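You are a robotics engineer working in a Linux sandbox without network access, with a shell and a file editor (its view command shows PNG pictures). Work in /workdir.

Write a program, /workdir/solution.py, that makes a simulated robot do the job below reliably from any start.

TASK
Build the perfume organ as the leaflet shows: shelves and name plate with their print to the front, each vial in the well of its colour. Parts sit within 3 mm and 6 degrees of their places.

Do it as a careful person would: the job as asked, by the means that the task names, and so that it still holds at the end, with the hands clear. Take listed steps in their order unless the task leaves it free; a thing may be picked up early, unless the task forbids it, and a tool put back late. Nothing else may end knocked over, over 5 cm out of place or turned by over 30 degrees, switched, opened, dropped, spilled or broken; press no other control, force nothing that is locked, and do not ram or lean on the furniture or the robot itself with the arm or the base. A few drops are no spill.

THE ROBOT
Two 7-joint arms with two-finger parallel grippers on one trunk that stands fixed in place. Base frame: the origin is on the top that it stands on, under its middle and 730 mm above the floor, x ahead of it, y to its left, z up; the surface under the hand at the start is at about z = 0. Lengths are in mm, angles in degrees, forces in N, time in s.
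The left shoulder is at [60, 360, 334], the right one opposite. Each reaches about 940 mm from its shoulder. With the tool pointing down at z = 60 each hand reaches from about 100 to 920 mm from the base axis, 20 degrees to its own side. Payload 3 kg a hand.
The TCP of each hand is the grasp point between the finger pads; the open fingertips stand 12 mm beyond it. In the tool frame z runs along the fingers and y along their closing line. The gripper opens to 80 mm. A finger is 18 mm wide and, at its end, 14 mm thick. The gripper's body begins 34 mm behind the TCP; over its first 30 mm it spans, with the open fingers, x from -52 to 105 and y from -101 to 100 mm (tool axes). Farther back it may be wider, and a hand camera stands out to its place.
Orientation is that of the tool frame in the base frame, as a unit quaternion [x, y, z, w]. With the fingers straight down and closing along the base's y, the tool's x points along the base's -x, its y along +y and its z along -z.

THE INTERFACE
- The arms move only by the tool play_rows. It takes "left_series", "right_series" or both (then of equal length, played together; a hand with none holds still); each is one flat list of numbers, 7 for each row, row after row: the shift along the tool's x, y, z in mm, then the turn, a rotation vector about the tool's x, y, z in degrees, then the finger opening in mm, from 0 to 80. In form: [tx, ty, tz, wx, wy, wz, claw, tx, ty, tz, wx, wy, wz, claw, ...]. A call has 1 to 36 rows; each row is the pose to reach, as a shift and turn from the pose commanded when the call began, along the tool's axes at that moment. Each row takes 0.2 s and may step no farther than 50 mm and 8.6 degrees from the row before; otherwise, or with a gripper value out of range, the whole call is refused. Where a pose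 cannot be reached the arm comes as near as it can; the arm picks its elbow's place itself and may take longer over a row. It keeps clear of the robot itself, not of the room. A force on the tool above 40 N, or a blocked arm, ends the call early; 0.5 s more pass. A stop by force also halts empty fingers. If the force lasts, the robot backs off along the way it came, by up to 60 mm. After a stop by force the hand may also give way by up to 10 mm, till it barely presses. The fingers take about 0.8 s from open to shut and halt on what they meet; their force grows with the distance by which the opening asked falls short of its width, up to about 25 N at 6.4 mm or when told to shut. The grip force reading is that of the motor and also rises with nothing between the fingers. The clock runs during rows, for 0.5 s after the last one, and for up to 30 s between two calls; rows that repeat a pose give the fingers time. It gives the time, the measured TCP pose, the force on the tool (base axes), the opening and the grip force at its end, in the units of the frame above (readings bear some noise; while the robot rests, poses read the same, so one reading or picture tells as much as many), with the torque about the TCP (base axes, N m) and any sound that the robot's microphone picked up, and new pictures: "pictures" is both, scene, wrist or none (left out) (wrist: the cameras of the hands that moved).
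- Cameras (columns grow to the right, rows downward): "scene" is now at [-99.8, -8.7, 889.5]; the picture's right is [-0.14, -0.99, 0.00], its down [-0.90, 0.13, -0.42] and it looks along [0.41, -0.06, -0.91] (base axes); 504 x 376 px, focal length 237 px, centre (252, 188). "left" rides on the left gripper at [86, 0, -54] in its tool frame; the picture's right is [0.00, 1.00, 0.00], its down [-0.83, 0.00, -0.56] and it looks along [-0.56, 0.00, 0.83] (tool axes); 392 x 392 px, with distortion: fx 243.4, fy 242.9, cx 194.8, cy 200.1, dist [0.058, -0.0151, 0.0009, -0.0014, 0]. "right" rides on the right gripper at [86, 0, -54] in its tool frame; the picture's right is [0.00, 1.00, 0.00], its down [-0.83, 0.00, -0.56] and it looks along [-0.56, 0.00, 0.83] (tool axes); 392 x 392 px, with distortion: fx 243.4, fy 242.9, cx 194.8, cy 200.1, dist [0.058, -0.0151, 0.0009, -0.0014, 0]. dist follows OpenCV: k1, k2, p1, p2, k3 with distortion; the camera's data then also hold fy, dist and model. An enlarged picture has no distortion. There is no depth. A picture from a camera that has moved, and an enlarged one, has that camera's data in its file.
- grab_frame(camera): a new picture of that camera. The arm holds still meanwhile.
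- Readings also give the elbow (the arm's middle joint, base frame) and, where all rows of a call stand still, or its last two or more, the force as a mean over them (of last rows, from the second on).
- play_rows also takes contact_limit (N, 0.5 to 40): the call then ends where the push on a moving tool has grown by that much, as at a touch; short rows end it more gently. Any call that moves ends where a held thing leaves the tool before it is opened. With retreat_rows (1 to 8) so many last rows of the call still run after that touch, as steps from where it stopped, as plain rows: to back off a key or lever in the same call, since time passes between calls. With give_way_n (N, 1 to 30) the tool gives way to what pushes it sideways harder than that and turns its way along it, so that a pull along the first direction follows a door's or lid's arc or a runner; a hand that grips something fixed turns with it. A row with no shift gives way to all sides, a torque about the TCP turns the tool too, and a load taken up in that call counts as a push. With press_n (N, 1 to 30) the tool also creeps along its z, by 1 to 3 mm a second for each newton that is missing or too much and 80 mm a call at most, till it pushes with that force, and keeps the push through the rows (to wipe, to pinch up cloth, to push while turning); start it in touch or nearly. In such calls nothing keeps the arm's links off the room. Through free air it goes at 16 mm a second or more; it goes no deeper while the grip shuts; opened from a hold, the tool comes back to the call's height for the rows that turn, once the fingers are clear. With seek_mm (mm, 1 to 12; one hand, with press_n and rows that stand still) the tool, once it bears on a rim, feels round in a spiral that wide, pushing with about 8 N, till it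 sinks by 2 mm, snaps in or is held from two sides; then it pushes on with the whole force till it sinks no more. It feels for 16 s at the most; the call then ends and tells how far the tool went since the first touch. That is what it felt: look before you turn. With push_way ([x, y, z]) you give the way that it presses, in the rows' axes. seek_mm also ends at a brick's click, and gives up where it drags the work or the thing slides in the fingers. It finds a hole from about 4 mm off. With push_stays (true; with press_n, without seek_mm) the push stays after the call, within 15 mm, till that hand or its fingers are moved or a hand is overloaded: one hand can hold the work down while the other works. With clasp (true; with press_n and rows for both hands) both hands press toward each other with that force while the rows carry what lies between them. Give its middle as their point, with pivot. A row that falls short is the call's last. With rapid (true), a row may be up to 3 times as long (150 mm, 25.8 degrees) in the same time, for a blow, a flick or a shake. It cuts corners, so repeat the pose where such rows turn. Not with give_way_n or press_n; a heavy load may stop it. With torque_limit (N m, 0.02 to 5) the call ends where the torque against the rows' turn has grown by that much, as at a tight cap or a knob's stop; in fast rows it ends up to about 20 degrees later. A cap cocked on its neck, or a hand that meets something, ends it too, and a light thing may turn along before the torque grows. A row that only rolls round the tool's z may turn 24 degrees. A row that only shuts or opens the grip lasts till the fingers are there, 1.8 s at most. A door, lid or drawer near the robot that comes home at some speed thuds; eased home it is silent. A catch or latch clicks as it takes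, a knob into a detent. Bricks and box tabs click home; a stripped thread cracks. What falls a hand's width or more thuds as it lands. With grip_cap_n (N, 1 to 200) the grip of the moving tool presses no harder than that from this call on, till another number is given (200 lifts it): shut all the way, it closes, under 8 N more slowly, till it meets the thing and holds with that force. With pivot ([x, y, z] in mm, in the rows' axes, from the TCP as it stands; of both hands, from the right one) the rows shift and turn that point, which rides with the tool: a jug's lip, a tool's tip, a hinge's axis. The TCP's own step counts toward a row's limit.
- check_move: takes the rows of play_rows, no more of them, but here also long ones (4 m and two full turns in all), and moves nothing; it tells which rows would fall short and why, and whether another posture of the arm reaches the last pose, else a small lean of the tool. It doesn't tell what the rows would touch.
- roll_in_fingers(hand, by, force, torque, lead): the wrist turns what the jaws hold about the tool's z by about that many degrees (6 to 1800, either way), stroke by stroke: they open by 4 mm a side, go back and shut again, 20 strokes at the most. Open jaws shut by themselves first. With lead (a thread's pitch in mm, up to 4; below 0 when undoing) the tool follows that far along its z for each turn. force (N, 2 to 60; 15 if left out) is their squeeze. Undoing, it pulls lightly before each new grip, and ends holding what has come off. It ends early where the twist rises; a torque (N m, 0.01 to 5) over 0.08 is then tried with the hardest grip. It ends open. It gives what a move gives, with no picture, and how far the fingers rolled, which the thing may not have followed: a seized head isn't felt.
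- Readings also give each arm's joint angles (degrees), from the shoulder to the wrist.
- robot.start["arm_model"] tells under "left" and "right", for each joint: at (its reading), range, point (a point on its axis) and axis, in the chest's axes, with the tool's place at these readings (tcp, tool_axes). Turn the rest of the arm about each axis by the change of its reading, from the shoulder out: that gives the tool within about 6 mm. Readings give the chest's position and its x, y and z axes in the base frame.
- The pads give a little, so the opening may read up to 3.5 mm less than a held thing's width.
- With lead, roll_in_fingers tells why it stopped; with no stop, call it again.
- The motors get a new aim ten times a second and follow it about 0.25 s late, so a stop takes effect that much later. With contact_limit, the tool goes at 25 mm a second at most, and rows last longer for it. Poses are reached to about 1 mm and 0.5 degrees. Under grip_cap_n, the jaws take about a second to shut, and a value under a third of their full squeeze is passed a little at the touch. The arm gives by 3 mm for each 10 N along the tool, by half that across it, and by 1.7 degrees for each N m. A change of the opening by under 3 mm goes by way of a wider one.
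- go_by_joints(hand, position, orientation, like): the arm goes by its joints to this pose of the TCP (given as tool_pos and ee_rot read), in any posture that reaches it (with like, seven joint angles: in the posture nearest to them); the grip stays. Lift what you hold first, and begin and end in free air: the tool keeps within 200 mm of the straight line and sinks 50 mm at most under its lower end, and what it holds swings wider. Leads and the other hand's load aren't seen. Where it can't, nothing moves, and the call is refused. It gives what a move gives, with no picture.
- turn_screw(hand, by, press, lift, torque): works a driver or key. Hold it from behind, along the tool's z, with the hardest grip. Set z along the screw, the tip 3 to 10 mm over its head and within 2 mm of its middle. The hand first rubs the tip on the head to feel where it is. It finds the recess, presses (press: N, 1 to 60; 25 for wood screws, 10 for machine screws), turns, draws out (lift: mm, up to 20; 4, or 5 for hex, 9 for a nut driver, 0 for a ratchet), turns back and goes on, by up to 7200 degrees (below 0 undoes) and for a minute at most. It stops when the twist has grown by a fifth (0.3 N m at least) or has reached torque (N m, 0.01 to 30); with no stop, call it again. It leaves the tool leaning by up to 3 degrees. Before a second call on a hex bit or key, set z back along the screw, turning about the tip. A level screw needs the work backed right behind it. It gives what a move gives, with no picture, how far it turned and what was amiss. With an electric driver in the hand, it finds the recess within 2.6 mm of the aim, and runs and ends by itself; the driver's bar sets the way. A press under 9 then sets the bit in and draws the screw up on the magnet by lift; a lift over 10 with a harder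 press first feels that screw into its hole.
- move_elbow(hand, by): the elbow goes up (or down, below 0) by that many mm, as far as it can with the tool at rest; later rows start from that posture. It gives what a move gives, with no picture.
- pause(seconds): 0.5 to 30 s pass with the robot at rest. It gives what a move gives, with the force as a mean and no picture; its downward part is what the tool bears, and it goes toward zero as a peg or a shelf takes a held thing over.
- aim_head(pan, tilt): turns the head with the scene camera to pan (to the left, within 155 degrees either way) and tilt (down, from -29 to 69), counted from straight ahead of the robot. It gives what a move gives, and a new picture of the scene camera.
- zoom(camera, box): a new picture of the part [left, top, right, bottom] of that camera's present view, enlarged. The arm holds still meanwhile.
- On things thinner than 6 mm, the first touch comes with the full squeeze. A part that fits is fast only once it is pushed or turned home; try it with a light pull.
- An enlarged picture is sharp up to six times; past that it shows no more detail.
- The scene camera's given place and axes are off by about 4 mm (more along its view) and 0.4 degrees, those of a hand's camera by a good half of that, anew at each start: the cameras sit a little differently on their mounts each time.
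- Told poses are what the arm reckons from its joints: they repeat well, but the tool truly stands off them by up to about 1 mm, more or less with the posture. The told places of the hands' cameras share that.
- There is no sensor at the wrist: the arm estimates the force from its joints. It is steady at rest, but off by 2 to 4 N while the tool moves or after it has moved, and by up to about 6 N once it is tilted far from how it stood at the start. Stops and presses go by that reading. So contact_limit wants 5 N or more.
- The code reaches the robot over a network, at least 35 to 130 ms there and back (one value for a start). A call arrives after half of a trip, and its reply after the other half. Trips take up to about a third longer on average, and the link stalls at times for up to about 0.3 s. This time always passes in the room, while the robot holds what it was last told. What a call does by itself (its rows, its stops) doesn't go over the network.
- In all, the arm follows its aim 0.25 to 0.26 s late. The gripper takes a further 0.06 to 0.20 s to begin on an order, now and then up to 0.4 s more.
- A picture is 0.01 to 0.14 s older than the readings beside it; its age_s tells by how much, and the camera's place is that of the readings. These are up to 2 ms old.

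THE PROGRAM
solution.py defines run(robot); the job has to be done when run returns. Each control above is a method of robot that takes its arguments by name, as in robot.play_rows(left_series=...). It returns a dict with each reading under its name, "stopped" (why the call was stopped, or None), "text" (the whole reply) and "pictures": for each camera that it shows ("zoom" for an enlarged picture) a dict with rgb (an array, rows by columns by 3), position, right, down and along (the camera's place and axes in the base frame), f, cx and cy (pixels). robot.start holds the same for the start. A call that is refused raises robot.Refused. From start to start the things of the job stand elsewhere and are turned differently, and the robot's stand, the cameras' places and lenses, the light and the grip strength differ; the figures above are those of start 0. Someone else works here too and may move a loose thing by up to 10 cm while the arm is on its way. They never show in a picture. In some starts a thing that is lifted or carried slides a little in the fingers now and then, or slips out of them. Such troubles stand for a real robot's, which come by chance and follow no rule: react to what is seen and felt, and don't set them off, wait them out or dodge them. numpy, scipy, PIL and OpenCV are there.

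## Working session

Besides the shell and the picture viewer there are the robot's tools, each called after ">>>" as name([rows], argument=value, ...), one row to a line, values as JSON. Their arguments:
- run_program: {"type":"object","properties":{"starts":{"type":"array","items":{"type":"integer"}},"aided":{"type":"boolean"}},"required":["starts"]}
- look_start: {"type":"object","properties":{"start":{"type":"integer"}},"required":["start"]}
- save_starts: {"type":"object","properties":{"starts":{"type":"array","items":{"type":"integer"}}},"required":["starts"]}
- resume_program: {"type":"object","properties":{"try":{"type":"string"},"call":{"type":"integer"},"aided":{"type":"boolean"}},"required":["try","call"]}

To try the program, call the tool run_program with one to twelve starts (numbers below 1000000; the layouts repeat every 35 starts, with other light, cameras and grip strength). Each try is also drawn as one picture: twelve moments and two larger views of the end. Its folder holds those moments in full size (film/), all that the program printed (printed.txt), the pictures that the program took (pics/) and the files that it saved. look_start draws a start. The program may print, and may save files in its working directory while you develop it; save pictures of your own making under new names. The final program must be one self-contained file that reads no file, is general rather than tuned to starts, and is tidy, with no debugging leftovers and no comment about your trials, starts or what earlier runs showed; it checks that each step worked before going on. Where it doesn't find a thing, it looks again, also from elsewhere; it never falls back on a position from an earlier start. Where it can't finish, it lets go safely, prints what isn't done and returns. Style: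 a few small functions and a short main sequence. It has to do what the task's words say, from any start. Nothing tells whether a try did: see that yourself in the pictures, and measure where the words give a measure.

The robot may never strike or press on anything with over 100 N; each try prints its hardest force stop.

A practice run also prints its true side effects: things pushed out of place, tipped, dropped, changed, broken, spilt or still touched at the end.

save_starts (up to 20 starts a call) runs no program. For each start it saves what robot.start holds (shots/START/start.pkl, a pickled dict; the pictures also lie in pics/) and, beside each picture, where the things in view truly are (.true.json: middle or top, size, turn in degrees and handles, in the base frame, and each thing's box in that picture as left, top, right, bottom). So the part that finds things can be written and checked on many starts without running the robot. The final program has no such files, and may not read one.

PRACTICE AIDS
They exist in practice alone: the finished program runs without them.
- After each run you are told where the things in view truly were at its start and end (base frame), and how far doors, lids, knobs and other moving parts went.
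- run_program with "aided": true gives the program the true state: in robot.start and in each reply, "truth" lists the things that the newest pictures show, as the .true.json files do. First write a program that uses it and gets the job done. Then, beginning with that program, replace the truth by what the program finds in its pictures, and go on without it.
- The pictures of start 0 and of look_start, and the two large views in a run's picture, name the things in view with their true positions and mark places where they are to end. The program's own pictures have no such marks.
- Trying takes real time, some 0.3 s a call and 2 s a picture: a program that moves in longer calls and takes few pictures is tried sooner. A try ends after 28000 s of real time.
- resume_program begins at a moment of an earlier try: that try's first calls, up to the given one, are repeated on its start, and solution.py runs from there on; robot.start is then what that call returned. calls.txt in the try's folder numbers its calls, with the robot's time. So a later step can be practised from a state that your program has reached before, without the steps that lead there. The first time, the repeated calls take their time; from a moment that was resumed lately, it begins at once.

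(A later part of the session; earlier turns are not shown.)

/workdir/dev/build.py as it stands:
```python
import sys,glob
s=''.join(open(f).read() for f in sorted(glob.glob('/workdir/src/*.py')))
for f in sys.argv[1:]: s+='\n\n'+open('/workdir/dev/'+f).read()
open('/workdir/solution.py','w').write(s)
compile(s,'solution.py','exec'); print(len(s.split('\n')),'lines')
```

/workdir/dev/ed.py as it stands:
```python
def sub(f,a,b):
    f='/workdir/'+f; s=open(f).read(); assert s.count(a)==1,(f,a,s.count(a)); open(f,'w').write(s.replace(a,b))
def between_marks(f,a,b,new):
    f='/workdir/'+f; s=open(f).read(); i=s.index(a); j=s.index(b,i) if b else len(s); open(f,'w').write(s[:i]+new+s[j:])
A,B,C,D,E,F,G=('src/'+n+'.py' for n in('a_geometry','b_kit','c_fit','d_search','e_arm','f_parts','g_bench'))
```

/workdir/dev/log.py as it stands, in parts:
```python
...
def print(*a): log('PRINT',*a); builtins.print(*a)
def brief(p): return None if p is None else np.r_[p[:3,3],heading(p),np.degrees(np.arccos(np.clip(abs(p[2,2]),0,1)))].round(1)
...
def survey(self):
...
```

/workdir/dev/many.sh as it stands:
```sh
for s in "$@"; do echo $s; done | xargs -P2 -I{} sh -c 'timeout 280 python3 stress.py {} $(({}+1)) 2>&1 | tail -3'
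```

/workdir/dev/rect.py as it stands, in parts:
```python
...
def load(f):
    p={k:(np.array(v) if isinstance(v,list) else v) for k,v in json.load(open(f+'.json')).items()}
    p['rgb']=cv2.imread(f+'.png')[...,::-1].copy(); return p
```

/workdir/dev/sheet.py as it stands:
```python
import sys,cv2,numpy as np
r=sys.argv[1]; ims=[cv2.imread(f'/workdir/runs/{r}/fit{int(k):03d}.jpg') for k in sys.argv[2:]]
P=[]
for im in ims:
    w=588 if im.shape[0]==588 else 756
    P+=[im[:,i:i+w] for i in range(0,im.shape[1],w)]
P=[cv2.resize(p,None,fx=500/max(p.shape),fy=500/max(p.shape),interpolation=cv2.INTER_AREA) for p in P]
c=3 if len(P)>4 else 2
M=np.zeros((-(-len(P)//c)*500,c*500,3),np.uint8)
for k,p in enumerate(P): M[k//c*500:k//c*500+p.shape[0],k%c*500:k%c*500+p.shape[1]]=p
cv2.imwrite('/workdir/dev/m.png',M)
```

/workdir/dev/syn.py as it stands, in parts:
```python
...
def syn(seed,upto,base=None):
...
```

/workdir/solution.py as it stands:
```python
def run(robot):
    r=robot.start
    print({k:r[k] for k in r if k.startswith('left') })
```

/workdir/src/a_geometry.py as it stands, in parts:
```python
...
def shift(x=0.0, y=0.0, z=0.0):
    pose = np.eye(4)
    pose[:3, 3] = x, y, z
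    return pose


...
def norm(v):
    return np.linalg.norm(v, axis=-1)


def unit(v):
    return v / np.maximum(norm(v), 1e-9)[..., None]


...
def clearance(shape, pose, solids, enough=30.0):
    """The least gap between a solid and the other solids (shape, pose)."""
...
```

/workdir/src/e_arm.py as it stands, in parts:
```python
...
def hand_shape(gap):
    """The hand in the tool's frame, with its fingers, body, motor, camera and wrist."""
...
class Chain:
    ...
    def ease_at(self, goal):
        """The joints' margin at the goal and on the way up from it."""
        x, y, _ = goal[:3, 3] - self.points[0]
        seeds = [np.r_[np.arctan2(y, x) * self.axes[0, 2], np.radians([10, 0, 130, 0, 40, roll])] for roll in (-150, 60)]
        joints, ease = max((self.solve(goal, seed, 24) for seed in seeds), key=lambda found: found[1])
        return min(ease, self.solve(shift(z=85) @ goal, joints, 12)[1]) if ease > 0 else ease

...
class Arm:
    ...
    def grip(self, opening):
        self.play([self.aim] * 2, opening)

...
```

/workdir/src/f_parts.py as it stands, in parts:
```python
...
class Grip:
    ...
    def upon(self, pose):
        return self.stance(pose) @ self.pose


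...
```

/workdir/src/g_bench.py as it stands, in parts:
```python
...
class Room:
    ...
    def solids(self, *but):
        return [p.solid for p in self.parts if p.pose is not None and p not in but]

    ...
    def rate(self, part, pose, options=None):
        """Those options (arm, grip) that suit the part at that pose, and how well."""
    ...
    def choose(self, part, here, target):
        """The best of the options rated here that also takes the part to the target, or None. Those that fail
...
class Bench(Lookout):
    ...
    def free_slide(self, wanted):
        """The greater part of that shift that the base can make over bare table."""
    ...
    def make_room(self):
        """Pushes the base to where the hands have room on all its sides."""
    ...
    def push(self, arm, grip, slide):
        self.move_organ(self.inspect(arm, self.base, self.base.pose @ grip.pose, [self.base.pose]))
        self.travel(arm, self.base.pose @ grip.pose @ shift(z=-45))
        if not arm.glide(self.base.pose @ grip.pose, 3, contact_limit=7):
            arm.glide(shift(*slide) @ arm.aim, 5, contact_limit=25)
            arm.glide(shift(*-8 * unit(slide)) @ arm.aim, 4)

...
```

```bash
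cd /workdir/dev; time sh many.sh 17 31 3 5 8 12 2>&1 | cut -c1-420
```

```text
17 [208.  -2. -85.] 21s retry; !!! teal shelf [345. 284. -88.]: no hand can bring the teal shelf to its place 1s; retry; !!! name plate [485. 290. -88.]: no hand can bring the name plate to its place 0s
31 [216.   5.   8.] 30s retry; !!! left side [ 388. -335.  -92.]: no hand can bring the left side to its place 0s; cream shelf r20 [430.   0. -90.] 9s
3 [ 254.   15. -108.] 22s push to 377
5 [273. -34.  88.] 41s left side l2 False 12s
8 [301. -17.  73.] 37s cream shelf r20 [190. 200.  90.] 7s
12 [201.  -4.  79.] 28s push to 312
real	1m44.272s
user	3m5.633s
sys	0m0.285s
```

```bash
cd /workdir/dev; cat > t25.py <<'E'
from syn import *
for seed in (17,31):
    b,p=syn(seed,'left side'); base=b.base; pose=base.pose
    wanted = 350 - 35 * pose[1, 0] - pose[0, 3]
    slides=[b.free_slide(wanted * np.array([1, slope, 0])) for slope in (0, -0.15, 0.15)]; print(seed,slides)
    slide=max(slides,key=lambda s:abs(s[0]))
    behind = {grip: aside for grip in base.grips for at in [(pose @ grip.pose - pose)[:3, 3]] if at @ slide < 0 and (aside := abs(np.cross(at, unit(slide))[2])) < 75}
    for g in behind:
        tool=g.upon(pose); print(base.grips.index(g),brief(tool).round(),'gap %.1f'%clearance(hand_shape(80),tool,b.solids(base)+FIXTURES+[TABLE],8),[round(a.chain.ease_at(tool)) for a in b.arms])
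    o=b.rate(base,pose,itertools.product(b.arms,behind)); print([(a.name,base.grips.index(g),round(v)) for (a,g),v in o.items()])
    print([(a.name,base.grips.index(g),round(v)) for (a,g),v in b.rate(base,shift(*slide)@pose,o).items()])
    print(b.choose(base,o,shift(*slide)@pose))
E
python3 t25.py | cut -c1-200; python3 - <<'E'
import json,glob
for s in range(20):
    t=json.load(open(glob.glob(f'/workdir/shots/{s}/**/*scene*.true.json',recursive=True)[0])); t=t if isinstance(t,list) else t.get('things',t)
    print(s,[(x['centre'][:2],x['yaw']) for x in t if 'base' in x['name']],end='; ')
E
```

```text
17 [array([176.42,   0.  ,   0.  ]), array([ 84.59, -12.69,   0.  ]), array([176.42,  26.46,   0.  ])]
60 [ 101.  -11.   18. -175.  180.   -0.] gap -53.1 [13, 9]
61 [101. -11.  18.   5. 180.   0.] gap -20.0 [13, 9]
62 [ 101.  -11.   18. -175.  176.   -0.] gap -26.0 [18, 16]
63 [101. -11.  18.   5. 176.   0.] gap -1.1 [18, 16]
64 [  98.   18.   18. -175.  180.   -0.] gap -52.1 [8, 14]
65 [ 98.  18.  18.   5. 180.   0.] gap -20.0 [8, 14]
66 [  98.   18.   18. -175.  176.   -0.] gap -26.1 [13, 21]
67 [ 98.  18.  18.   5. 176.   0.] gap -2.8 [13, 21]
68 [ 103.  -41.   18. -175.  180.   -0.] gap -26.2 [18, 4]
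69 [103. -41.  18.   5. 180.   0.] gap -10.9 [18, 4]
70 [ 103.  -41.   18. -175.  176.   -0.] gap -13.1 [23, 11]
71 [103. -41.  18.   5. 176.   0.] gap 1.2 [22, 11]
72 [  96.   48.   18. -175.  180.   -0.] gap -37.7 [3, 20]
73 [ 96.  48.  18.   5. 180.   0.] gap -12.0 [3, 20]
74 [  96.   48.   18. -175.  176.   -0.] gap -20.0 [8, 25]
75 [ 96.  48.  18.   5. 176.   0.] gap -1.0 [8, 25]
76 [ 106.  -71.   18. -175.  180.   -0.] gap 3.3 [24, -14]
77 [106. -71.  18.   5. 180.   0.] gap 3.3 [24, -14]
78 [ 106.  -71.   18. -175.  176.   -0.] gap 3.4 [27, 7]
79 [106. -71.  18.   5. 176.   0.] gap 3.4 [27, 7]
[('left', 76, 19), ('left', 77, 19), ('left', 78, 18), ('left', 79, 18), ('right', 78, 9), ('right', 79, 9)]
[]
None
31 [array([129.68,   0.  ,   0.  ]), array([129.68, -19.45,   0.  ]), array([129.68,  19.45,   0.  ])]
40 [  86.  -12.   18. -172.  180.   -0.] gap -51.7 [13, 9]
41 [ 86. -12.  18.   8. 180.  -0.] gap -20.0 [13, 9]
42 [  86.  -12.   18. -172.  176.   -0.] gap -40.5 [17, 16]
43 [ 86. -12.  18.   8. 176.   0.] gap -12.5 [17, 16]
44 [  82.   17.   18. -172.  180.   -0.] gap -41.6 [8, 14]
45 [ 82.  17.  18.   8. 180.  -0.] gap -20.0 [8, 14]
46 [  82.   17.   18. -172.  176.   -0.] gap -42.4 [12, 20]
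47 [ 82.  17.  18.   8. 176.   0.] gap -11.9 [12, 20]
48 [  90.  -42.   18. -172.  180.   -0.] gap -21.8 [18, 4]
49 [ 90. -42.  18.   8. 180.  -0.] gap -14.1 [18, 4]
50 [  90.  -42.   18. -172.  176.   -0.] gap -18.9 [22, 11]
51 [ 90. -42.  18.   8. 176.   0.] gap -2.6 [21, 11]
52 [  78.   47.   18. -172.  180.   -0.] gap -42.2 [2, 19]
53 [ 78.  47.  18.   8. 180.  -0.] gap -14.1 [2, 19]
54 [  78.   47.   18. -172.  176.   -0.] gap -35.9 [8, 25]
55 [ 78.  47.  18.   8. 176.   0.] gap -3.6 [8, 25]
[]
[]
None
0 [([382.0, -19.0], -92.0)]; 1 [([375.0, -14.0], -91.0)]; 2 [([390.0, -15.0], -90.0)]; 3 [([339.0, -41.0], 1.0)]; 4 [([380.0, -10.0], -90.0)]; 5 [([414.0, -9.0], 95.0)]; 6 [([211.0, 8.0], -82.0)]; 7 [([321.0, -7.0], 83.0)]; 8 [([317.0, -22.0], -167.0)]; 9 [([380.0, -10.0], -90.0)]; 10 [([388.0, 6.0], -83.0)]; 11 [([313.0, 2.0], 1.0)]; 12 [([416.0, -28.0], -85.0)]; 13 [([407.0, -1.0], -94.0)]; 14 [([398.0, 3.0], -87.0)]; 15 [([351.0, -14.0], 21.0)]; 16 [([338.0, -16.0], 174.0)]; 17 [([301.0, -27.0], 80.0)]; 18 [([327.0, 9.0], 84.0)]; 19 [([405.0, -9.0], -92.0)]; 
```

```bash
cd /workdir/dev; cat > e3.py <<'E'
from ed import *
between_marks(G,"        options = self.rate(base, pose, itertools.product(self.arms, behind))","    def push(self",'''        rated = self.rate(base, pose, itertools.product(self.arms, behind))
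        for stroke, widest in ((slide, 45), (min(45, norm(slide)) * unit(slide), 75)) if norm(slide) > 30 else ():
            options = {(arm, grip): rating - behind[grip] / 5 for (arm, grip), rating in rated.items() if behind[grip] < widest}
            if choice := self.choose(base, options, shift(*stroke) @ pose):
                self.push(*choice, stroke)
                self.survey()
                return self.make_room() if norm((base.pose - pose)[:3, 3]) > 20 else None

''')
E
python3 e3.py; sh many.sh 17 12 2>&1 | cut -c1-420; cd ..; python3 dev/build.py log.py
```

```text
17 [208.  -2. -85.] 21s push to 378
12 [201.  -4.  79.] 31s push to 312
1341 lines
```

>>> run_program(starts=[10,8,5,6])

```text
start 10: the program ran to its end; ended at 346 s after 156 calls; force stops 1, the hardest at 47 N; side effects: none; picture: runs/027_start10/film.png
truly, at the start (base frame, mm): organ base middle [388.0, 6.0, 8.0], turned -83.0 degrees; stepped side middle [368.0, -369.0, 52.0], turned -88.0 degrees; stepped side middle [370.0, -415.0, 52.0], turned -88.0 degrees; green organ shelf middle [333.0, 299.0, 20.0], turned -100.0 degrees; black essence vial middle [436.0, -264.0, 43.0], turned -88.0 degrees; red essence vial middle [291.0, -214.0, 43.0], turned -88.0 degrees; blue essence vial middle [366.0, -321.0, 43.0], turned -88.0 degrees; pink organ shelf middle [430.0, 318.0, 20.0], turned 81.0 degrees; pink essence vial middle [434.0, -209.0, 43.0], turned -88.0 degrees; purple essence vial middle [294.0, -324.0, 43.0], turned -88.0 degrees; white essence vial middle [364.0, -266.0, 43.0], turned -88.0 degrees; cream organ shelf middle [209.0, 373.0, 17.0], turned 118.0 degrees; yellow essence vial middle [363.0, -211.0, 43.0], turned -88.0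 degrees; orange essence vial middle [438.0, -319.0, 43.0], turned -88.0 degrees; green essence vial middle [293.0, -269.0, 43.0], turned -88.0 degrees; name plate middle [471.0, 275.0, 21.0], turned -100.0 degrees
truly, at the end (base frame, mm): organ base middle [388.0, 6.0, 8.0], turned -83.0 degrees; stepped side middle [411.0, -131.0, 14.0], turned 97.0 degrees; stepped side middle [392.0, 103.0, 54.0], turned -83.0 degrees; green organ shelf middle [333.0, 299.0, 20.0], turned -100.0 degrees; black essence vial middle [436.0, -264.0, 43.0], turned -88.0 degrees; red essence vial middle [291.0, -214.0, 43.0], turned -88.0 degrees; blue essence vial middle [366.0, -321.0, 43.0], turned -88.0 degrees; pink organ shelf middle [430.0, 318.0, 20.0], turned 81.0 degrees; pink essence vial middle [434.0, -209.0, 43.0], turned -88.0 degrees; purple essence vial middle [294.0, -324.0, 43.0], turned -88.0 degrees; white essence vial middle [364.0, -266.0, 43.0], turned -88.0 degrees; cream organ shelf middle [209.0, 373.0, 17.0], turned 118.0 degrees; yellow essence vial middle [363.0, -211.0, 43.0], turned -88.0 degrees; orange essence vial middle [438.0, -319.0, 43.0], turned -88.0 degrees; green essence vial middle [293.0, -269.0, 43.0], turned -88.0 degrees; name plate middle [471.0, 275.0, 21.0], turned -100.0 degrees
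stopped in row 4 (right hand): the force on the tool passed its limit at 47 N (the readings are from after the stop); the commanded pose is now the measured one
the right side is not where it was
the fingers missed the right side
no hand can bring the right side to its place
the right side is not where it was
the right side is not where it was
not done: ['right side', 'cream shelf', 'rose shelf', 'teal shelf', 'yellow vial', 'orange vial', 'green vial', 'pink vial', 'purple vial', 'white vial', 'black vial', 'red vial', 'blue vial', 'name plate']

start 8: the program ran to its end; ended at 1065 s after 749 calls; force stops 0; side effects: none; picture: runs/027_start8/film.png
truly, at the start (base frame, mm): organ base middle [317.0, -22.0, 8.0], turned -167.0 degrees; stepped side middle [336.0, -366.0, 52.0], turned -98.0 degrees; stepped side middle [329.0, -412.0, 52.0], turned -98.0 degrees; green organ shelf middle [335.0, 215.0, 20.0], turned 90.0 degrees; black essence vial middle [422.0, -275.0, 43.0], turned -98.0 degrees; red essence vial middle [288.0, -199.0, 43.0], turned -98.0 degrees; blue essence vial middle [343.0, -319.0, 43.0], turned -98.0 degrees; pink organ shelf middle [430.0, 226.0, 20.0], turned -85.0 degrees; pink essence vial middle [430.0, -220.0, 43.0], turned -98.0 degrees; purple essence vial middle [271.0, -308.0, 43.0], turned -98.0 degrees; white essence vial middle [351.0, -264.0, 43.0], turned -98.0 degrees; cream organ shelf middle [207.0, 236.0, 8.0], turned -91.0 degrees; yellow essence vial middle [359.0, -210.0, 43.0], turned -98.0 degrees; orange essence vial middle [414.0, -329.0, 43.0], turned -98.0 degrees; green essence vial middle [280.0, -254.0, 43.0], turned -98.0 degrees; name plate middle [488.0, 265.0, 21.0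], turned -90.0 degrees
truly, at the end (base frame, mm): organ base middle [318.0, -22.0, 8.0], turned -167.0 degrees; stepped side middle [229.0, -60.0, 54.0], turned -167.0 degrees; green organ shelf middle [311.0, 5.0, 40.0], turned -167.0 degrees; black essence vial middle [365.0, 18.0, 72.0], turned -166.0 degrees; red essence vial middle [312.0, 5.0, 72.0], turned -167.0 degrees; blue essence vial middle [257.0, -8.0, 72.0], turned -166.0 degrees; pink organ shelf middle [321.0, -37.0, 68.0], turned -167.0 degrees; pink essence vial middle [376.0, -23.0, 100.0], turned -166.0 degrees; purple essence vial middle [322.0, -37.0, 100.0], turned -166.0 degrees; white essence vial middle [267.0, -50.0, 100.0], turned -166.0 degrees; cream organ shelf middle [332.0, -80.0, 96.0], turned -166.0 degrees; yellow essence vial middle [387.0, -67.0, 128.0], turned -166.0 degrees; orange essence vial middle [333.0, -80.0, 128.0], turned -166.0 degrees; green essence vial middle [278.0, -93.0, 128.0], turned -166.0 degrees; name plate middle [301.0, 49.0, 24.0], turned -167.0 degrees
the red vial lies badly in the hand
the name plate does not sit right
no hand can bring the name plate to its place
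no hand can bring the name plate to its place
the fingers missed the name plate
no hand can bring the name plate to its place
the fingers missed the name plate
not done: ['name plate']

start 5: the program ran to its end; ended at 1058 s after 687 calls; force stops 0; side effects: none; picture: runs/027_start5/film.png
truly, at the start (base frame, mm): organ base middle [414.0, -9.0, 8.0], turned 95.0 degrees; stepped side middle [364.0, -341.0, 52.0], turned -92.0 degrees; stepped side middle [362.0, -387.0, 52.0], turned -92.0 degrees; green organ shelf middle [348.0, 265.0, 20.0], turned -90.0 degrees; black essence vial middle [440.0, -241.0, 43.0], turned -92.0 degrees; red essence vial middle [299.0, -180.0, 43.0], turned -92.0 degrees; blue essence vial middle [366.0, -293.0, 43.0], turned -92.0 degrees; pink organ shelf middle [418.0, 265.0, 20.0], turned -90.0 degrees; pink essence vial middle [443.0, -186.0, 43.0], turned -92.0 degrees; purple essence vial middle [294.0, -290.0, 43.0], turned -92.0 degrees; white essence vial middle [368.0, -238.0, 43.0], turned -92.0 degrees; cream organ shelf middle [218.0, 265.0, 8.0], turned -92.0 degrees; yellow essence vial middle [371.0, -183.0, 43.0], turned -92.0 degrees; orange essence vial middle [438.0, -296.0, 43.0], turned -92.0 degrees; green essence vial middle [296.0, -235.0, 43.0], turned -92.0 degrees; name plate middle [488.0, 265.0, 21.0], turned -90.0 degrees
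truly, at the end (base frame, mm): organ base middle [413.0, -9.0, 8.0], turned 95.0 degrees; stepped side middle [388.0, 84.0, 54.0], turned 95.0 degrees; stepped side middle [405.0, -105.0, 54.0], turned 96.0 degrees; green organ shelf middle [440.0, -5.0, 40.0], turned 95.0 degrees; black essence vial middle [445.0, -61.0, 72.0], turned 95.0 degrees; red essence vial middle [440.0, -5.0, 72.0], turned 95.0 degrees; blue essence vial middle [435.0, 51.0, 72.0], turned 95.0 degrees; pink organ shelf middle [397.0, -10.0, 68.0], turned 95.0 degrees; pink essence vial middle [402.0, -65.0, 100.0], turned 95.0 degrees; purple essence vial middle [398.0, -10.0, 100.0], turned 96.0 degrees; white essence vial middle [393.0, 46.0, 100.0], turned 95.0 degrees; cream organ shelf middle [353.0, -14.0, 96.0], turned 95.0 degrees; yellow essence vial middle [358.0, -69.0, 128.0], turned 95.0 degrees; orange essence vial middle [353.0, -13.0, 128.0], turned 96.0 degrees; green essence vial middle [349.0, 41.0, 128.0], turned 96.0 degrees; name plate middle [488.0, 265.0, 21.0], turned -90.0 degrees
the cream shelf does not sit right
no hand can bring the name plate to its place
no hand can bring the name plate to its place
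no hand can bring the name plate to its place
no hand can bring the name plate to its place
no hand can bring the name plate to its place
no hand can bring the name plate to its place
not done: ['name plate']

start 6: the program ran to its end; ended at 802 s after 634 calls; force stops 0; side effects: none; picture: runs/027_start6/film.png
truly, at the start (base frame, mm): organ base middle [211.0, 8.0, 8.0], turned -82.0 degrees; stepped side middle [355.0, -333.0, 52.0], turned -88.0 degrees; stepped side middle [357.0, -379.0, 52.0], turned -88.0 degrees; green organ shelf middle [328.0, 299.0, 20.0], turned -81.0 degrees; black essence vial middle [423.0, -227.0, 43.0], turned -88.0 degrees; red essence vial middle [277.0, -178.0, 43.0], turned -88.0 degrees; blue essence vial middle [353.0, -285.0, 43.0], turned -88.0 degrees; pink organ shelf middle [390.0, 348.0, 20.0], turned -86.0 degrees; pink essence vial middle [421.0, -172.0, 43.0], turned -88.0 degrees; purple essence vial middle [281.0, -288.0, 43.0], turned -88.0 degrees; white essence vial middle [351.0, -230.0, 43.0], turned -88.0 degrees; cream organ shelf middle [259.0, 288.0, 20.0], turned -81.0 degrees; yellow essence vial middle [349.0, -175.0, 43.0], turned -88.0 degrees; orange essence vial middle [425.0, -282.0, 43.0], turned -88.0 degrees; green essence vial middle [279.0, -233.0, 43.0], turned -88.0 degrees; name plate middle [467.0, 321.0, 21.0], turned -81.0 degrees
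truly, at the end (base frame, mm): organ base middle [371.0, 12.0, 8.0], turned -82.0 degrees; stepped side middle [400.0, -80.0, 54.0], turned -82.0 degrees; stepped side middle [373.0, 108.0, 54.0], turned -82.0 degrees; green organ shelf middle [344.0, 9.0, 40.0], turned -82.0 degrees; black essence vial middle [336.0, 64.0, 72.0], turned -82.0 degrees; red essence vial middle [344.0, 9.0, 72.0], turned -82.0 degrees; blue essence vial middle [352.0, -46.0, 72.0], turned -87.0 degrees; pink organ shelf middle [387.0, 15.0, 68.0], turned -82.0 degrees; pink essence vial middle [379.0, 71.0, 100.0], turned -82.0 degrees; purple essence vial middle [386.0, 16.0, 100.0], turned -81.0 degrees; white essence vial middle [395.0, -41.0, 100.0], turned -82.0 degrees; cream organ shelf middle [430.0, 21.0, 96.0], turned -82.0 degrees; yellow essence vial middle [422.0, 76.0, 128.0], turned -82.0 degrees; orange essence vial middle [430.0, 20.0, 128.0], turned -82.0 degrees; green essence vial middle [437.0, -34.0, 128.0], turned -82.0 degrees; name plate middle [300.0, 1.0, 24.0], turned -82.0 degrees
not done: []
```

```bash
cd /workdir; awk '/install right side/{f=1} f' runs/027_start10/log.txt | cut -c1-260 | head -48
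```

```text
 173   91 #53 install right side
 173   91 #53 route right side
 175   91 #55   -> right [  0.    33.    75.   -15.69  15.69  89.  ] 
 177   96 #57     r 15  [399.3, -334.5, 162.6] gap 23.6 F [-1.0, 0.1, -1.4]  err [ 1.5  0.6 -1.2]  [33, -8, -30, 153, -4, 54, -175]
 180   98 #60     r 3  [399.4, -405.8, 164.5] gap 23.6 F [0.1, 0.2, -0.4]  err [-0.7 -0.7  0.4]  
 181   98 #61   fit 13 right side 0.79 d [-3.05  3.45 -0.1  -0.04  0.36  0.32] at [ 369.1 -368.3    3.9  -87.8    0.2]
 182   98 #63 pick right right side
 183  100 #65     r 4  [417.7, -367.2, 121.1] gap 23.6 F [-2.5, 0.4, 1.0]  err [-0.1 -0.5  0.1]  
 184  100 #66   fit 14 right side 0.93 d [-0.1  -0.35  0.02  0.01  0.22  0.03] at [ 368.8 -368.3    3.9  -87.8    0.4]
 185  102 #67     r 5  [406.7, -367.0, 92.5] gap 23.6 F [-0.5, 0.6, -1.2]  err [-0.1  0.3  0.5]  
 186  104 #68     r 7 {'contact_limit': 7} [401.7, -367.6, 78.8] gap 23.6 F [0.0, -0.2, 0.4]  err [-0.3 -0.2 -0. ]  
 188  105 #69     r 2  [401.7, -367.6, 78.8] gap 7.8 F [-0.6, -0.1, 0.2]  err [-0.1 -0.1 -0. ]  
 190  107 #70     r 7  [401.7, -367.7, 108.7] gap 7.8 F [0.1, -0.7, -1.3]  err [-0.1 -0.1 -0.1]  
 190  107 #70 put right
 195  111 #72     r 15  [450.3, -81.6, 152.1] gap 7.8 F [-0.3, 1.4, -0.8]  err [ 1.4 -0.4  0.6]  [48, 14, -15, 127, 15, 58, -164]
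 196  111 #73   fit 15 base 0.98 d [ 0.39 -0.36 -0.5   0.11  0.01 -0.06] at [389.2   7.3  -0.  -83.4   0.1]
 197  111 #74   fit 16 right side 0.96 d [ 0.35  0.1   0.23  0.07 -0.12  0.03] at [418.8 -84.6  76.9 -83.6   0.2]
 198  111 #74   fit 17 right side 0.97 d [ 0.3   0.05  0.71 -0.25 -0.11 -0.02] at [418.7 -84.6  77.3 -83.6   0.2]
 198  111 #74   fit 18 right side 0.98 d [ 0.22 -0.89  1.25 -0.78 -0.06 -0.01] at [417.8 -84.6  77.9 -83.6   0.7]
 200  113 #75     r 4  [453.4, -78.8, 123.9] gap 0.0 F [-0.3, -3.7, 4.3] stopped in row 4 (right hand): the force on the tool passed its limit at 47 N (the readings are from after the stop); the commanded pose is now the measured one err [ 4.9  2.7 19.2] WHY s
 200  113 #75 PRINT stopped in row 4 (right hand): the force on the tool passed its limit at 47 N (the readings are from after the stop); the commanded pose is now the measured one
 201  114 #76     r 2  [453.4, -78.8, 124.0] gap 0.0 F [0.6, -3.8, 4.2]  err [0.  0.  0.1]  
 201  114 #76 survey 2
 207  123 #79     r 14  [222.0, -800.6, 421.8] gap 0.0 F [-0.4, 0.0, -1.7]  err [ 2.  -0.6  1.8]  [-29, -21, -35, 123, -13, 74, 0]
 238  123 #83   NOTE right side [400.6 -82.7   3.8  93.4   1.7] False
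 238  123 #83 install right side
 238  123 #83 route right side
 252  123 #85   -> left [ 0. 33. 75. -0. -0. 90.] 
 256  159 #87     l 35  [369.4, -117.5, 165.3] gap 23.6 F [-0.9, -0.7, -0.5]  err [-0.5 -0.1  0.3]  [31, 18, 26, 124, -11, 39, 68]
 258  160 #90     l 3  [365.8, -48.1, 163.6] gap 23.6 F [-0.6, -1.4, -0.1]  err [ 0.  -0.5  0.7]  
 259  160 #91   fit 19 right side 0.35 d [ 3.35 -5.4  -3.98 -1.25 -5.16  6.45] at [405.8 -79.2  -0.3  99.9   3.6]
 259  160 #91 PRINT the right side is not where it was
 259  160 #91 survey 3
 264  167 #93     l 31  [223.4, 801.1, 419.1] gap 23.6 F [-0.9, -0.4, -0.9]  err [ 3.4  1.1 -0.9]  [-31, -20, -34, 123, -11, 74, 0]
 295  167 #97   NOTE right side [400.9 -81.4   3.4  92.8   0.2] False
 295  167 #97 install right side
 295  167 #97 route right side
 311  167 #99   -> right [ 0. 33. 75. -0. -0. 90.] 
 316  203 #101     r 26  [366.7, -116.8, 164.3] gap 23.9 F [-0.2, -0.4, -2.0]  err [-2.9  0.8  0.8]  [20, -9, 19, 157, 5, 31, 32]
 318  204 #104     r 3  [366.9, -46.8, 163.0] gap 23.9 F [-2.4, 0.0, -1.5]  err [ 0.7  0.9 -0.3]  
 319  204 #105   fit 20 right side 0.46 d [ 2.76 -6.75 -3.59 -1.54 -4.28  6.01] at [407.5 -78.3  -0.2  98.9   4.3]
 320  204 #107 pick right right side
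 321  206 #109     r 4  [372.7, -92.6, 118.5] gap 23.9 F [-0.5, -0.7, -2.8]  err [ 0.1 -0.5  0.1]  
 322  206 #110   fit 21 right side 0.54 d [ 0.63  0.56 -0.06  0.01  0.27 -0.09] at [406.8 -77.7  -0.3  98.8   4.1]
 323  208 #111     r 5  [372.9, -89.1, 87.7] gap 23.9 F [0.5, -1.3, 0.1]  err [ 0.4 -0.3  0.2]  
 325  210 #112     r 7 {'contact_limit': 7} [373.1, -87.6, 74.1] gap 23.9 F [-1.0, -0.2, -0.7]  err [0.3 0.2 0.5]  
 326  211 #113     r 2  [373.1, -87.6, 74.1] gap 0.0 F [-1.4, -0.4, -0.9]  err [0.2 0.1 0.3]  
 327  212 #114     r 2  [373.1, -87.6, 74.1] gap 23.9 F [-2.1, -0.9, -1.4]  err [0.1 0.1 0.1]  
```

```bash
cd /workdir; awk '/install name plate/{f=1} f' runs/027_start8/log.txt | cut -c1-230 | head -48; echo; awk '/install name plate/{f=1} f' runs/027_start5/log.txt | cut -c1-250 | head -14
```

```text
1057  753 #603 install name plate
1057  753 #603 route name plate
1058  753 #605   -> left [-66.   0.  36.  -0. -34.  -0.] 
1063  762 #608     l 3  [519.7, 324.0, 123.3] gap 16.2 F [-2.6, 0.2, 1.6]  err [0.7 0.2 0. ]  [-32, 14, 28, 139, 44, 43, 49]
1065  763 #611     l 3  [449.4, 324.1, 124.4] gap 16.2 F [1.0, 0.6, 1.1]  err [ 0.3 -0.6 -1. ]  
1066  763 #612   fit 195 name plate 0.92 d [-7.71  6.59  0.43  1.6   0.81  1.06] at [488.8 265.4   4.4 -89.7   0.1]
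1067  763 #614 pick left name plate
1068  765 #616     l 3  [488.2, 356.5, 78.0] gap 16.2 F [-3.4, 0.3, 1.8]  err [-0.3  0.   0.2]  
1069  765 #617   fit 196 name plate 1.00 d [ 0.43  0.   -0.14  0.05 -0.    0.01] at [488.8 265.    4.2 -89.7   0.1]
1071  767 #618     l 5  [488.9, 338.3, 51.9] gap 16.2 F [0.6, 1.5, 4.0]  err [ 0.4 -0.4 -0. ]  
1072  769 #619     l 7 {'contact_limit': 7} [488.8, 330.7, 40.2] gap 16.2 F [-1.3, 2.4, 2.1]  err [ 0.3 -0.2 -0.1]  
1073  771 #620     l 2  [488.8, 330.6, 40.3] gap 5.3 F [-1.5, 0.9, 2.7]  err [ 0.2 -0.2  0.1]  
1076  773 #621     l 7  [488.4, 330.8, 70.2] gap 5.3 F [0.6, 1.0, 0.9]  err [-0.3  0.1 -0.1]  
1076  773 #621 put left
1080  776 #623     l 15  [363.6, 70.4, 117.7] gap 5.3 F [-2.2, 2.0, 1.9]  err [0.3 0.2 0.4]  [-15, 16, 48, 142, 28, 47, 21]
1082  776 #624   fit 197 base 0.93 d [-0.51  0.22  0.7  -0.02  0.02 -0.17] at [ 319.   -22.3    0.7 -166.3    0. ]
1083  776 #625   fit 198 name plate 1.00 d [-0.73  0.52  0.16 -0.06  0.17  0.43] at [ 302.6   47.    82.8 -165.3   11.9]
1083  776 #625   fit 199 name plate 1.00 d [-0.73  0.48  0.33 -0.12  0.47  0.42] at [ 302.6   47.    82.9 -165.3   11.8]
1083  776 #625   fit 200 name plate 1.00 d [-3.05  0.45 -3.12 -0.1   6.5   0.32] at [ 305.    46.9   79.5 -164.1   13.4]
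1086  779 #626     l 4  [364.3, 69.8, 65.3] gap 5.3 F [0.2, 1.6, 2.3]  err [ 0.8 -0.  -0.3]  
1087  779 #627   fit 201 base 0.89 d [ 0.34 -0.13 -0.35  0.01 -0.03  0.04] at [ 318.7  -22.3    0.3 -166.3    0. ]
1088  779 #628   fit 202 name plate 1.00 d [-0.24 -0.16  0.08  0.04  0.06 -0.2 ] at [ 302.5   47.6   30.7 -166.6   11.9]
1088  779 #628   fit 203 name plate 1.00 d [-0.24 -0.15  0.2   0.07  0.12 -0.21] at [ 302.5   47.6   30.8 -166.6   11.9]
1089  779 #628   fit 204 name plate 0.99 d [-1.69 -0.07 -2.29  0.09  4.53 -0.1 ] at [ 304.    47.4   28.3 -165.6   12.7]
1091  782 #629     l 6  [361.9, 69.6, 55.0] gap 5.3 F [-0.2, 1.8, 2.5]  err [-0.4 -0.1  0.7]  
1094  784 #630     l 10 {'contact_limit': 5} [362.3, 69.2, 46.5] gap 5.3 F [-0.8, 1.8, 2.8]  err [ 0.  -0.5  0.2]  
1097  786 #631     l 4  [364.9, 70.2, 47.4] gap 5.3 F [-2.8, -0.8, 2.1]  err [-0.6 -0.3  0.1]  
1101  788 #632     l 10  [363.6, 69.9, 47.0] gap 5.3 F [-2.4, 1.2, 1.3]  err [-0.1 -0.1 -0.1]  [-9, 30, 41, 140, 21, 38, 21]
1104  790 #633     l 3 {'contact_limit': 5} [363.4, 69.7, 46.5] gap 5.3 F [-1.2, -1.8, 4.0]  err [ 0.2 -0.2  0.9]  
1105  791 #634     l 2  [363.4, 70.8, 45.3] gap 16.3 F [-1.2, 0.5, 2.2]  err [ 0.1  1.  -0.8]  
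1107  793 #635     l 6  [379.0, 79.2, 70.1] gap 16.3 F [-2.3, 2.3, 1.8]  err [ 0.5 -0.   0.1]  
1108  794 #637     l 5  [370.9, 36.7, 139.0] gap 16.3 F [-1.1, 5.6, 2.5]  err [ 0.1  0.2 -0.4]  
1111  796 #640     l 3  [355.2, 103.3, 124.9] gap 16.3 F [1.2, -0.1, 2.4]  err [0.2 0.1 0.1]  
1112  796 #641   fit 205 name plate 0.92 d [-0.48 -1.1   0.6   2.5   0.42  0.14] at [ 301.8   48.8    7.9 -166.1    2.5]
1113  796 #641   fit 206 name plate 0.94 d [-0.46  0.63 -8.29 -3.26  0.35  0.03] at [ 302.6   45.3    8.4 -166.2    8.8]
1113  796 #641 PRINT the name plate does not sit right
1113  796 #641 survey 3
1118  802 #643     l 23  [220.9, 799.0, 422.7] gap 16.3 F [0.1, 0.0, 1.6]  err [ 0.9 -1.   2.7]  [-66, -17, -3, 123, -1, 73, -9]
1187  838 #649     l 22  [428.6, 359.8, 329.0] gap 16.3 F [-2.8, 3.2, 2.7]  err [-1.4 -0.4 -1. ]  [-17, -33, 16, 150, 10, 62, -98]
1193  838 #653   NOTE hand plans 1
1193  838 #653 install name plate
1193  838 #653 route name plate
1198  847 #655     l 22  [220.6, 800.4, 419.4] gap 16.3 F [-0.3, 1.8, 2.0]  err [ 0.6  0.4 -0.6]  [-67, -16, -3, 123, -1, 73, -9]
1201  847 #659 PRINT no hand can bring the name plate to its place
1201  847 #659 survey 4
1268  884 #665     l 22  [429.8, 360.0, 329.5] gap 16.3 F [0.4, 3.5, 3.1]  err [-0.2 -0.2 -0.5]  [-17, -33, 16, 150, 9, 62, -98]
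1274  884 #669   NOTE hand plans 1
1274  884 #669 install name plate

1105  806 #600 install name plate
1105  806 #600 route name plate
1115  816 #603     l 12  [219.9, 799.4, 420.4] gap 34.0 F [-0.8, -0.9, 1.4]  err [-0.1 -0.6  0.4]  [-157, 63, 120, 119, -52, 100, 32]
1118  816 #607 PRINT no hand can bring the name plate to its place
1118  816 #607 survey 4
1153  816 #611   NOTE purple vial [398.7  -9.   66.2  95.    0.2] False
1153  816 #611 install purple vial
1175  855 #613     l 31  [399.5, -43.7, 214.8] gap 34.0 F [0.8, -0.1, -0.2]  err [-0.7 -0.3 -0. ]  [-24, 20, 75, 130, -27, 47, 74]
1177  856 #616     l 3  [394.1, 26.0, 214.3] gap 34.0 F [0.5, -0.3, 0.9]  err [-0.  -0.4  0.2]  
1178  856 #617   fit 198 purple vial 0.93 d [-1.69 -0.55  0.53 -0.14 -0.1  -0.02] at [398.3 -10.1  66.7  95.    0.2]
1178  856 #617   fit 199 purple vial 0.93 d [-1.69 -0.55 -9.46 -0.14 -0.09 -0.02] at [398.3 -10.1  66.8  95.    0.2]
1178  856 #617   sits [-1.69 -0.55  0.54 -0.14 -0.09 -0.02]
1178  856 #617 install name plate
1178  856 #617 route name plate
```

```bash
cd /workdir; python3 dev/sheet.py 027_start10 13 15 16 19; cp dev/m.png dev/m2.png; python3 dev/sheet.py 027_start8 205 206; sed -n '18,40p' runs/027_start10/log.txt | cut -c1-200; grep -n "side" runs/027_start10/log.txt | head -4 | cut -c1-200; grep -n "check" runs/027_start5/log.txt | tail -3 | cut -c1-300
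```

```text
  80   15 #15   seen black vial [ 432.1 -264.9    7.8  -90.     2.9] False
  80   15 #15   seen red vial [ 288.9 -216.1    7.8  -90.     0.2] False
  80   15 #15   seen blue vial [ 365.1 -323.9    8.2  -90.     0.1] False
  80   15 #15   seen name plate [ 467.3  272.8    4.1 -100.     1.1] False
  80   15 #15 install left side
  80   15 #15 route left side
 103   15 #17   -> right [  0.    33.    75.   -15.69  15.69  89.  ] 
 112   55 #20     r 13  [399.6, -381.7, 162.3] gap 23.9 F [-1.0, -0.3, -0.1]  err [-0.3 -0.4 -1. ]  [29, -8, -32, 152, -7, 55, -179]
 115   56 #23     r 3  [402.1, -451.3, 163.4] gap 23.9 F [0.7, 0.6, -0.8]  err [ 0.1 -0.  -0.4]  
 116   56 #24   fit 1 left side 0.77 d [-3.31  3.59  0.35  0.22  0.48  0.36] at [ 371.  -414.4    4.   -87.9    0.2]
 118   56 #26 pick right left side
 119   59 #28     r 4  [419.3, -413.2, 121.7] gap 23.9 F [-1.7, -0.3, -1.8]  err [-0.3 -0.4  0.5]  
 121   59 #29   fit 2 left side 0.93 d [ 0.12  1.26  0.02  0.01 -0.18 -0.01] at [ 372.3 -414.5    4.1  -87.9    0.1]
 122   61 #30     r 5  [410.2, -412.6, 92.6] gap 23.9 F [0.2, 0.9, -1.3]  err [0.  0.4 0.5]  
 124   63 #31     r 7 {'contact_limit': 7} [405.5, -412.6, 79.2] gap 23.9 F [-0.6, 0.3, -0.5]  err [0.1 0.6 0.2]  
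 126   64 #32     r 2  [405.6, -412.7, 79.2] gap 7.8 F [-0.6, -1.0, -1.0]  err [0.2 0.2 0.1]  
 130   66 #33     r 7  [405.3, -412.9, 108.8] gap 7.8 F [-0.5, 0.1, -1.6]  err [-0.2 -0.1 -0.3]  
 130   66 #33 put right
 139   72 #35     r 25  [423.3, 105.0, 152.5] gap 7.8 F [0.6, 0.8, -2.8]  err [0.4 0.  1.1]  [57, 28, -9, 105, 20, 64, -150]
 140   72 #36   fit 3 base 1.00 d [-2.49  4.52  0.42  0.25  0.05 -0.08] at [389.2   7.4   0.6 -83.4   0.3]
 145   72 #37   fit 4 left side 0.95 d [-0.19 -0.19  0.18  0.16 -0.05  0.21] at [390.6 102.   77.2 -83.1   0.1]
 146   72 #37   fit 5 left side 0.93 d [-0.14 -0.13 -0.03  0.37 -0.06  0.24] at [390.7 101.9  76.9 -83.    0.3]
 146   72 #37   fit 6 left side 1.00 d [-0.23 -2.26  0.3   0.17  0.04  0.28] at [388.6 101.8  77.3 -83.    0.2]
7:  80   15 #15   seen left side [ 367.5 -417.8    3.7  -88.3    0.5] False
8:  80   15 #15   seen right side [ 365.8 -371.5    4.   -88.1    0.2] False
22:  80   15 #15 install left side
23:  80   15 #15 route left side
```

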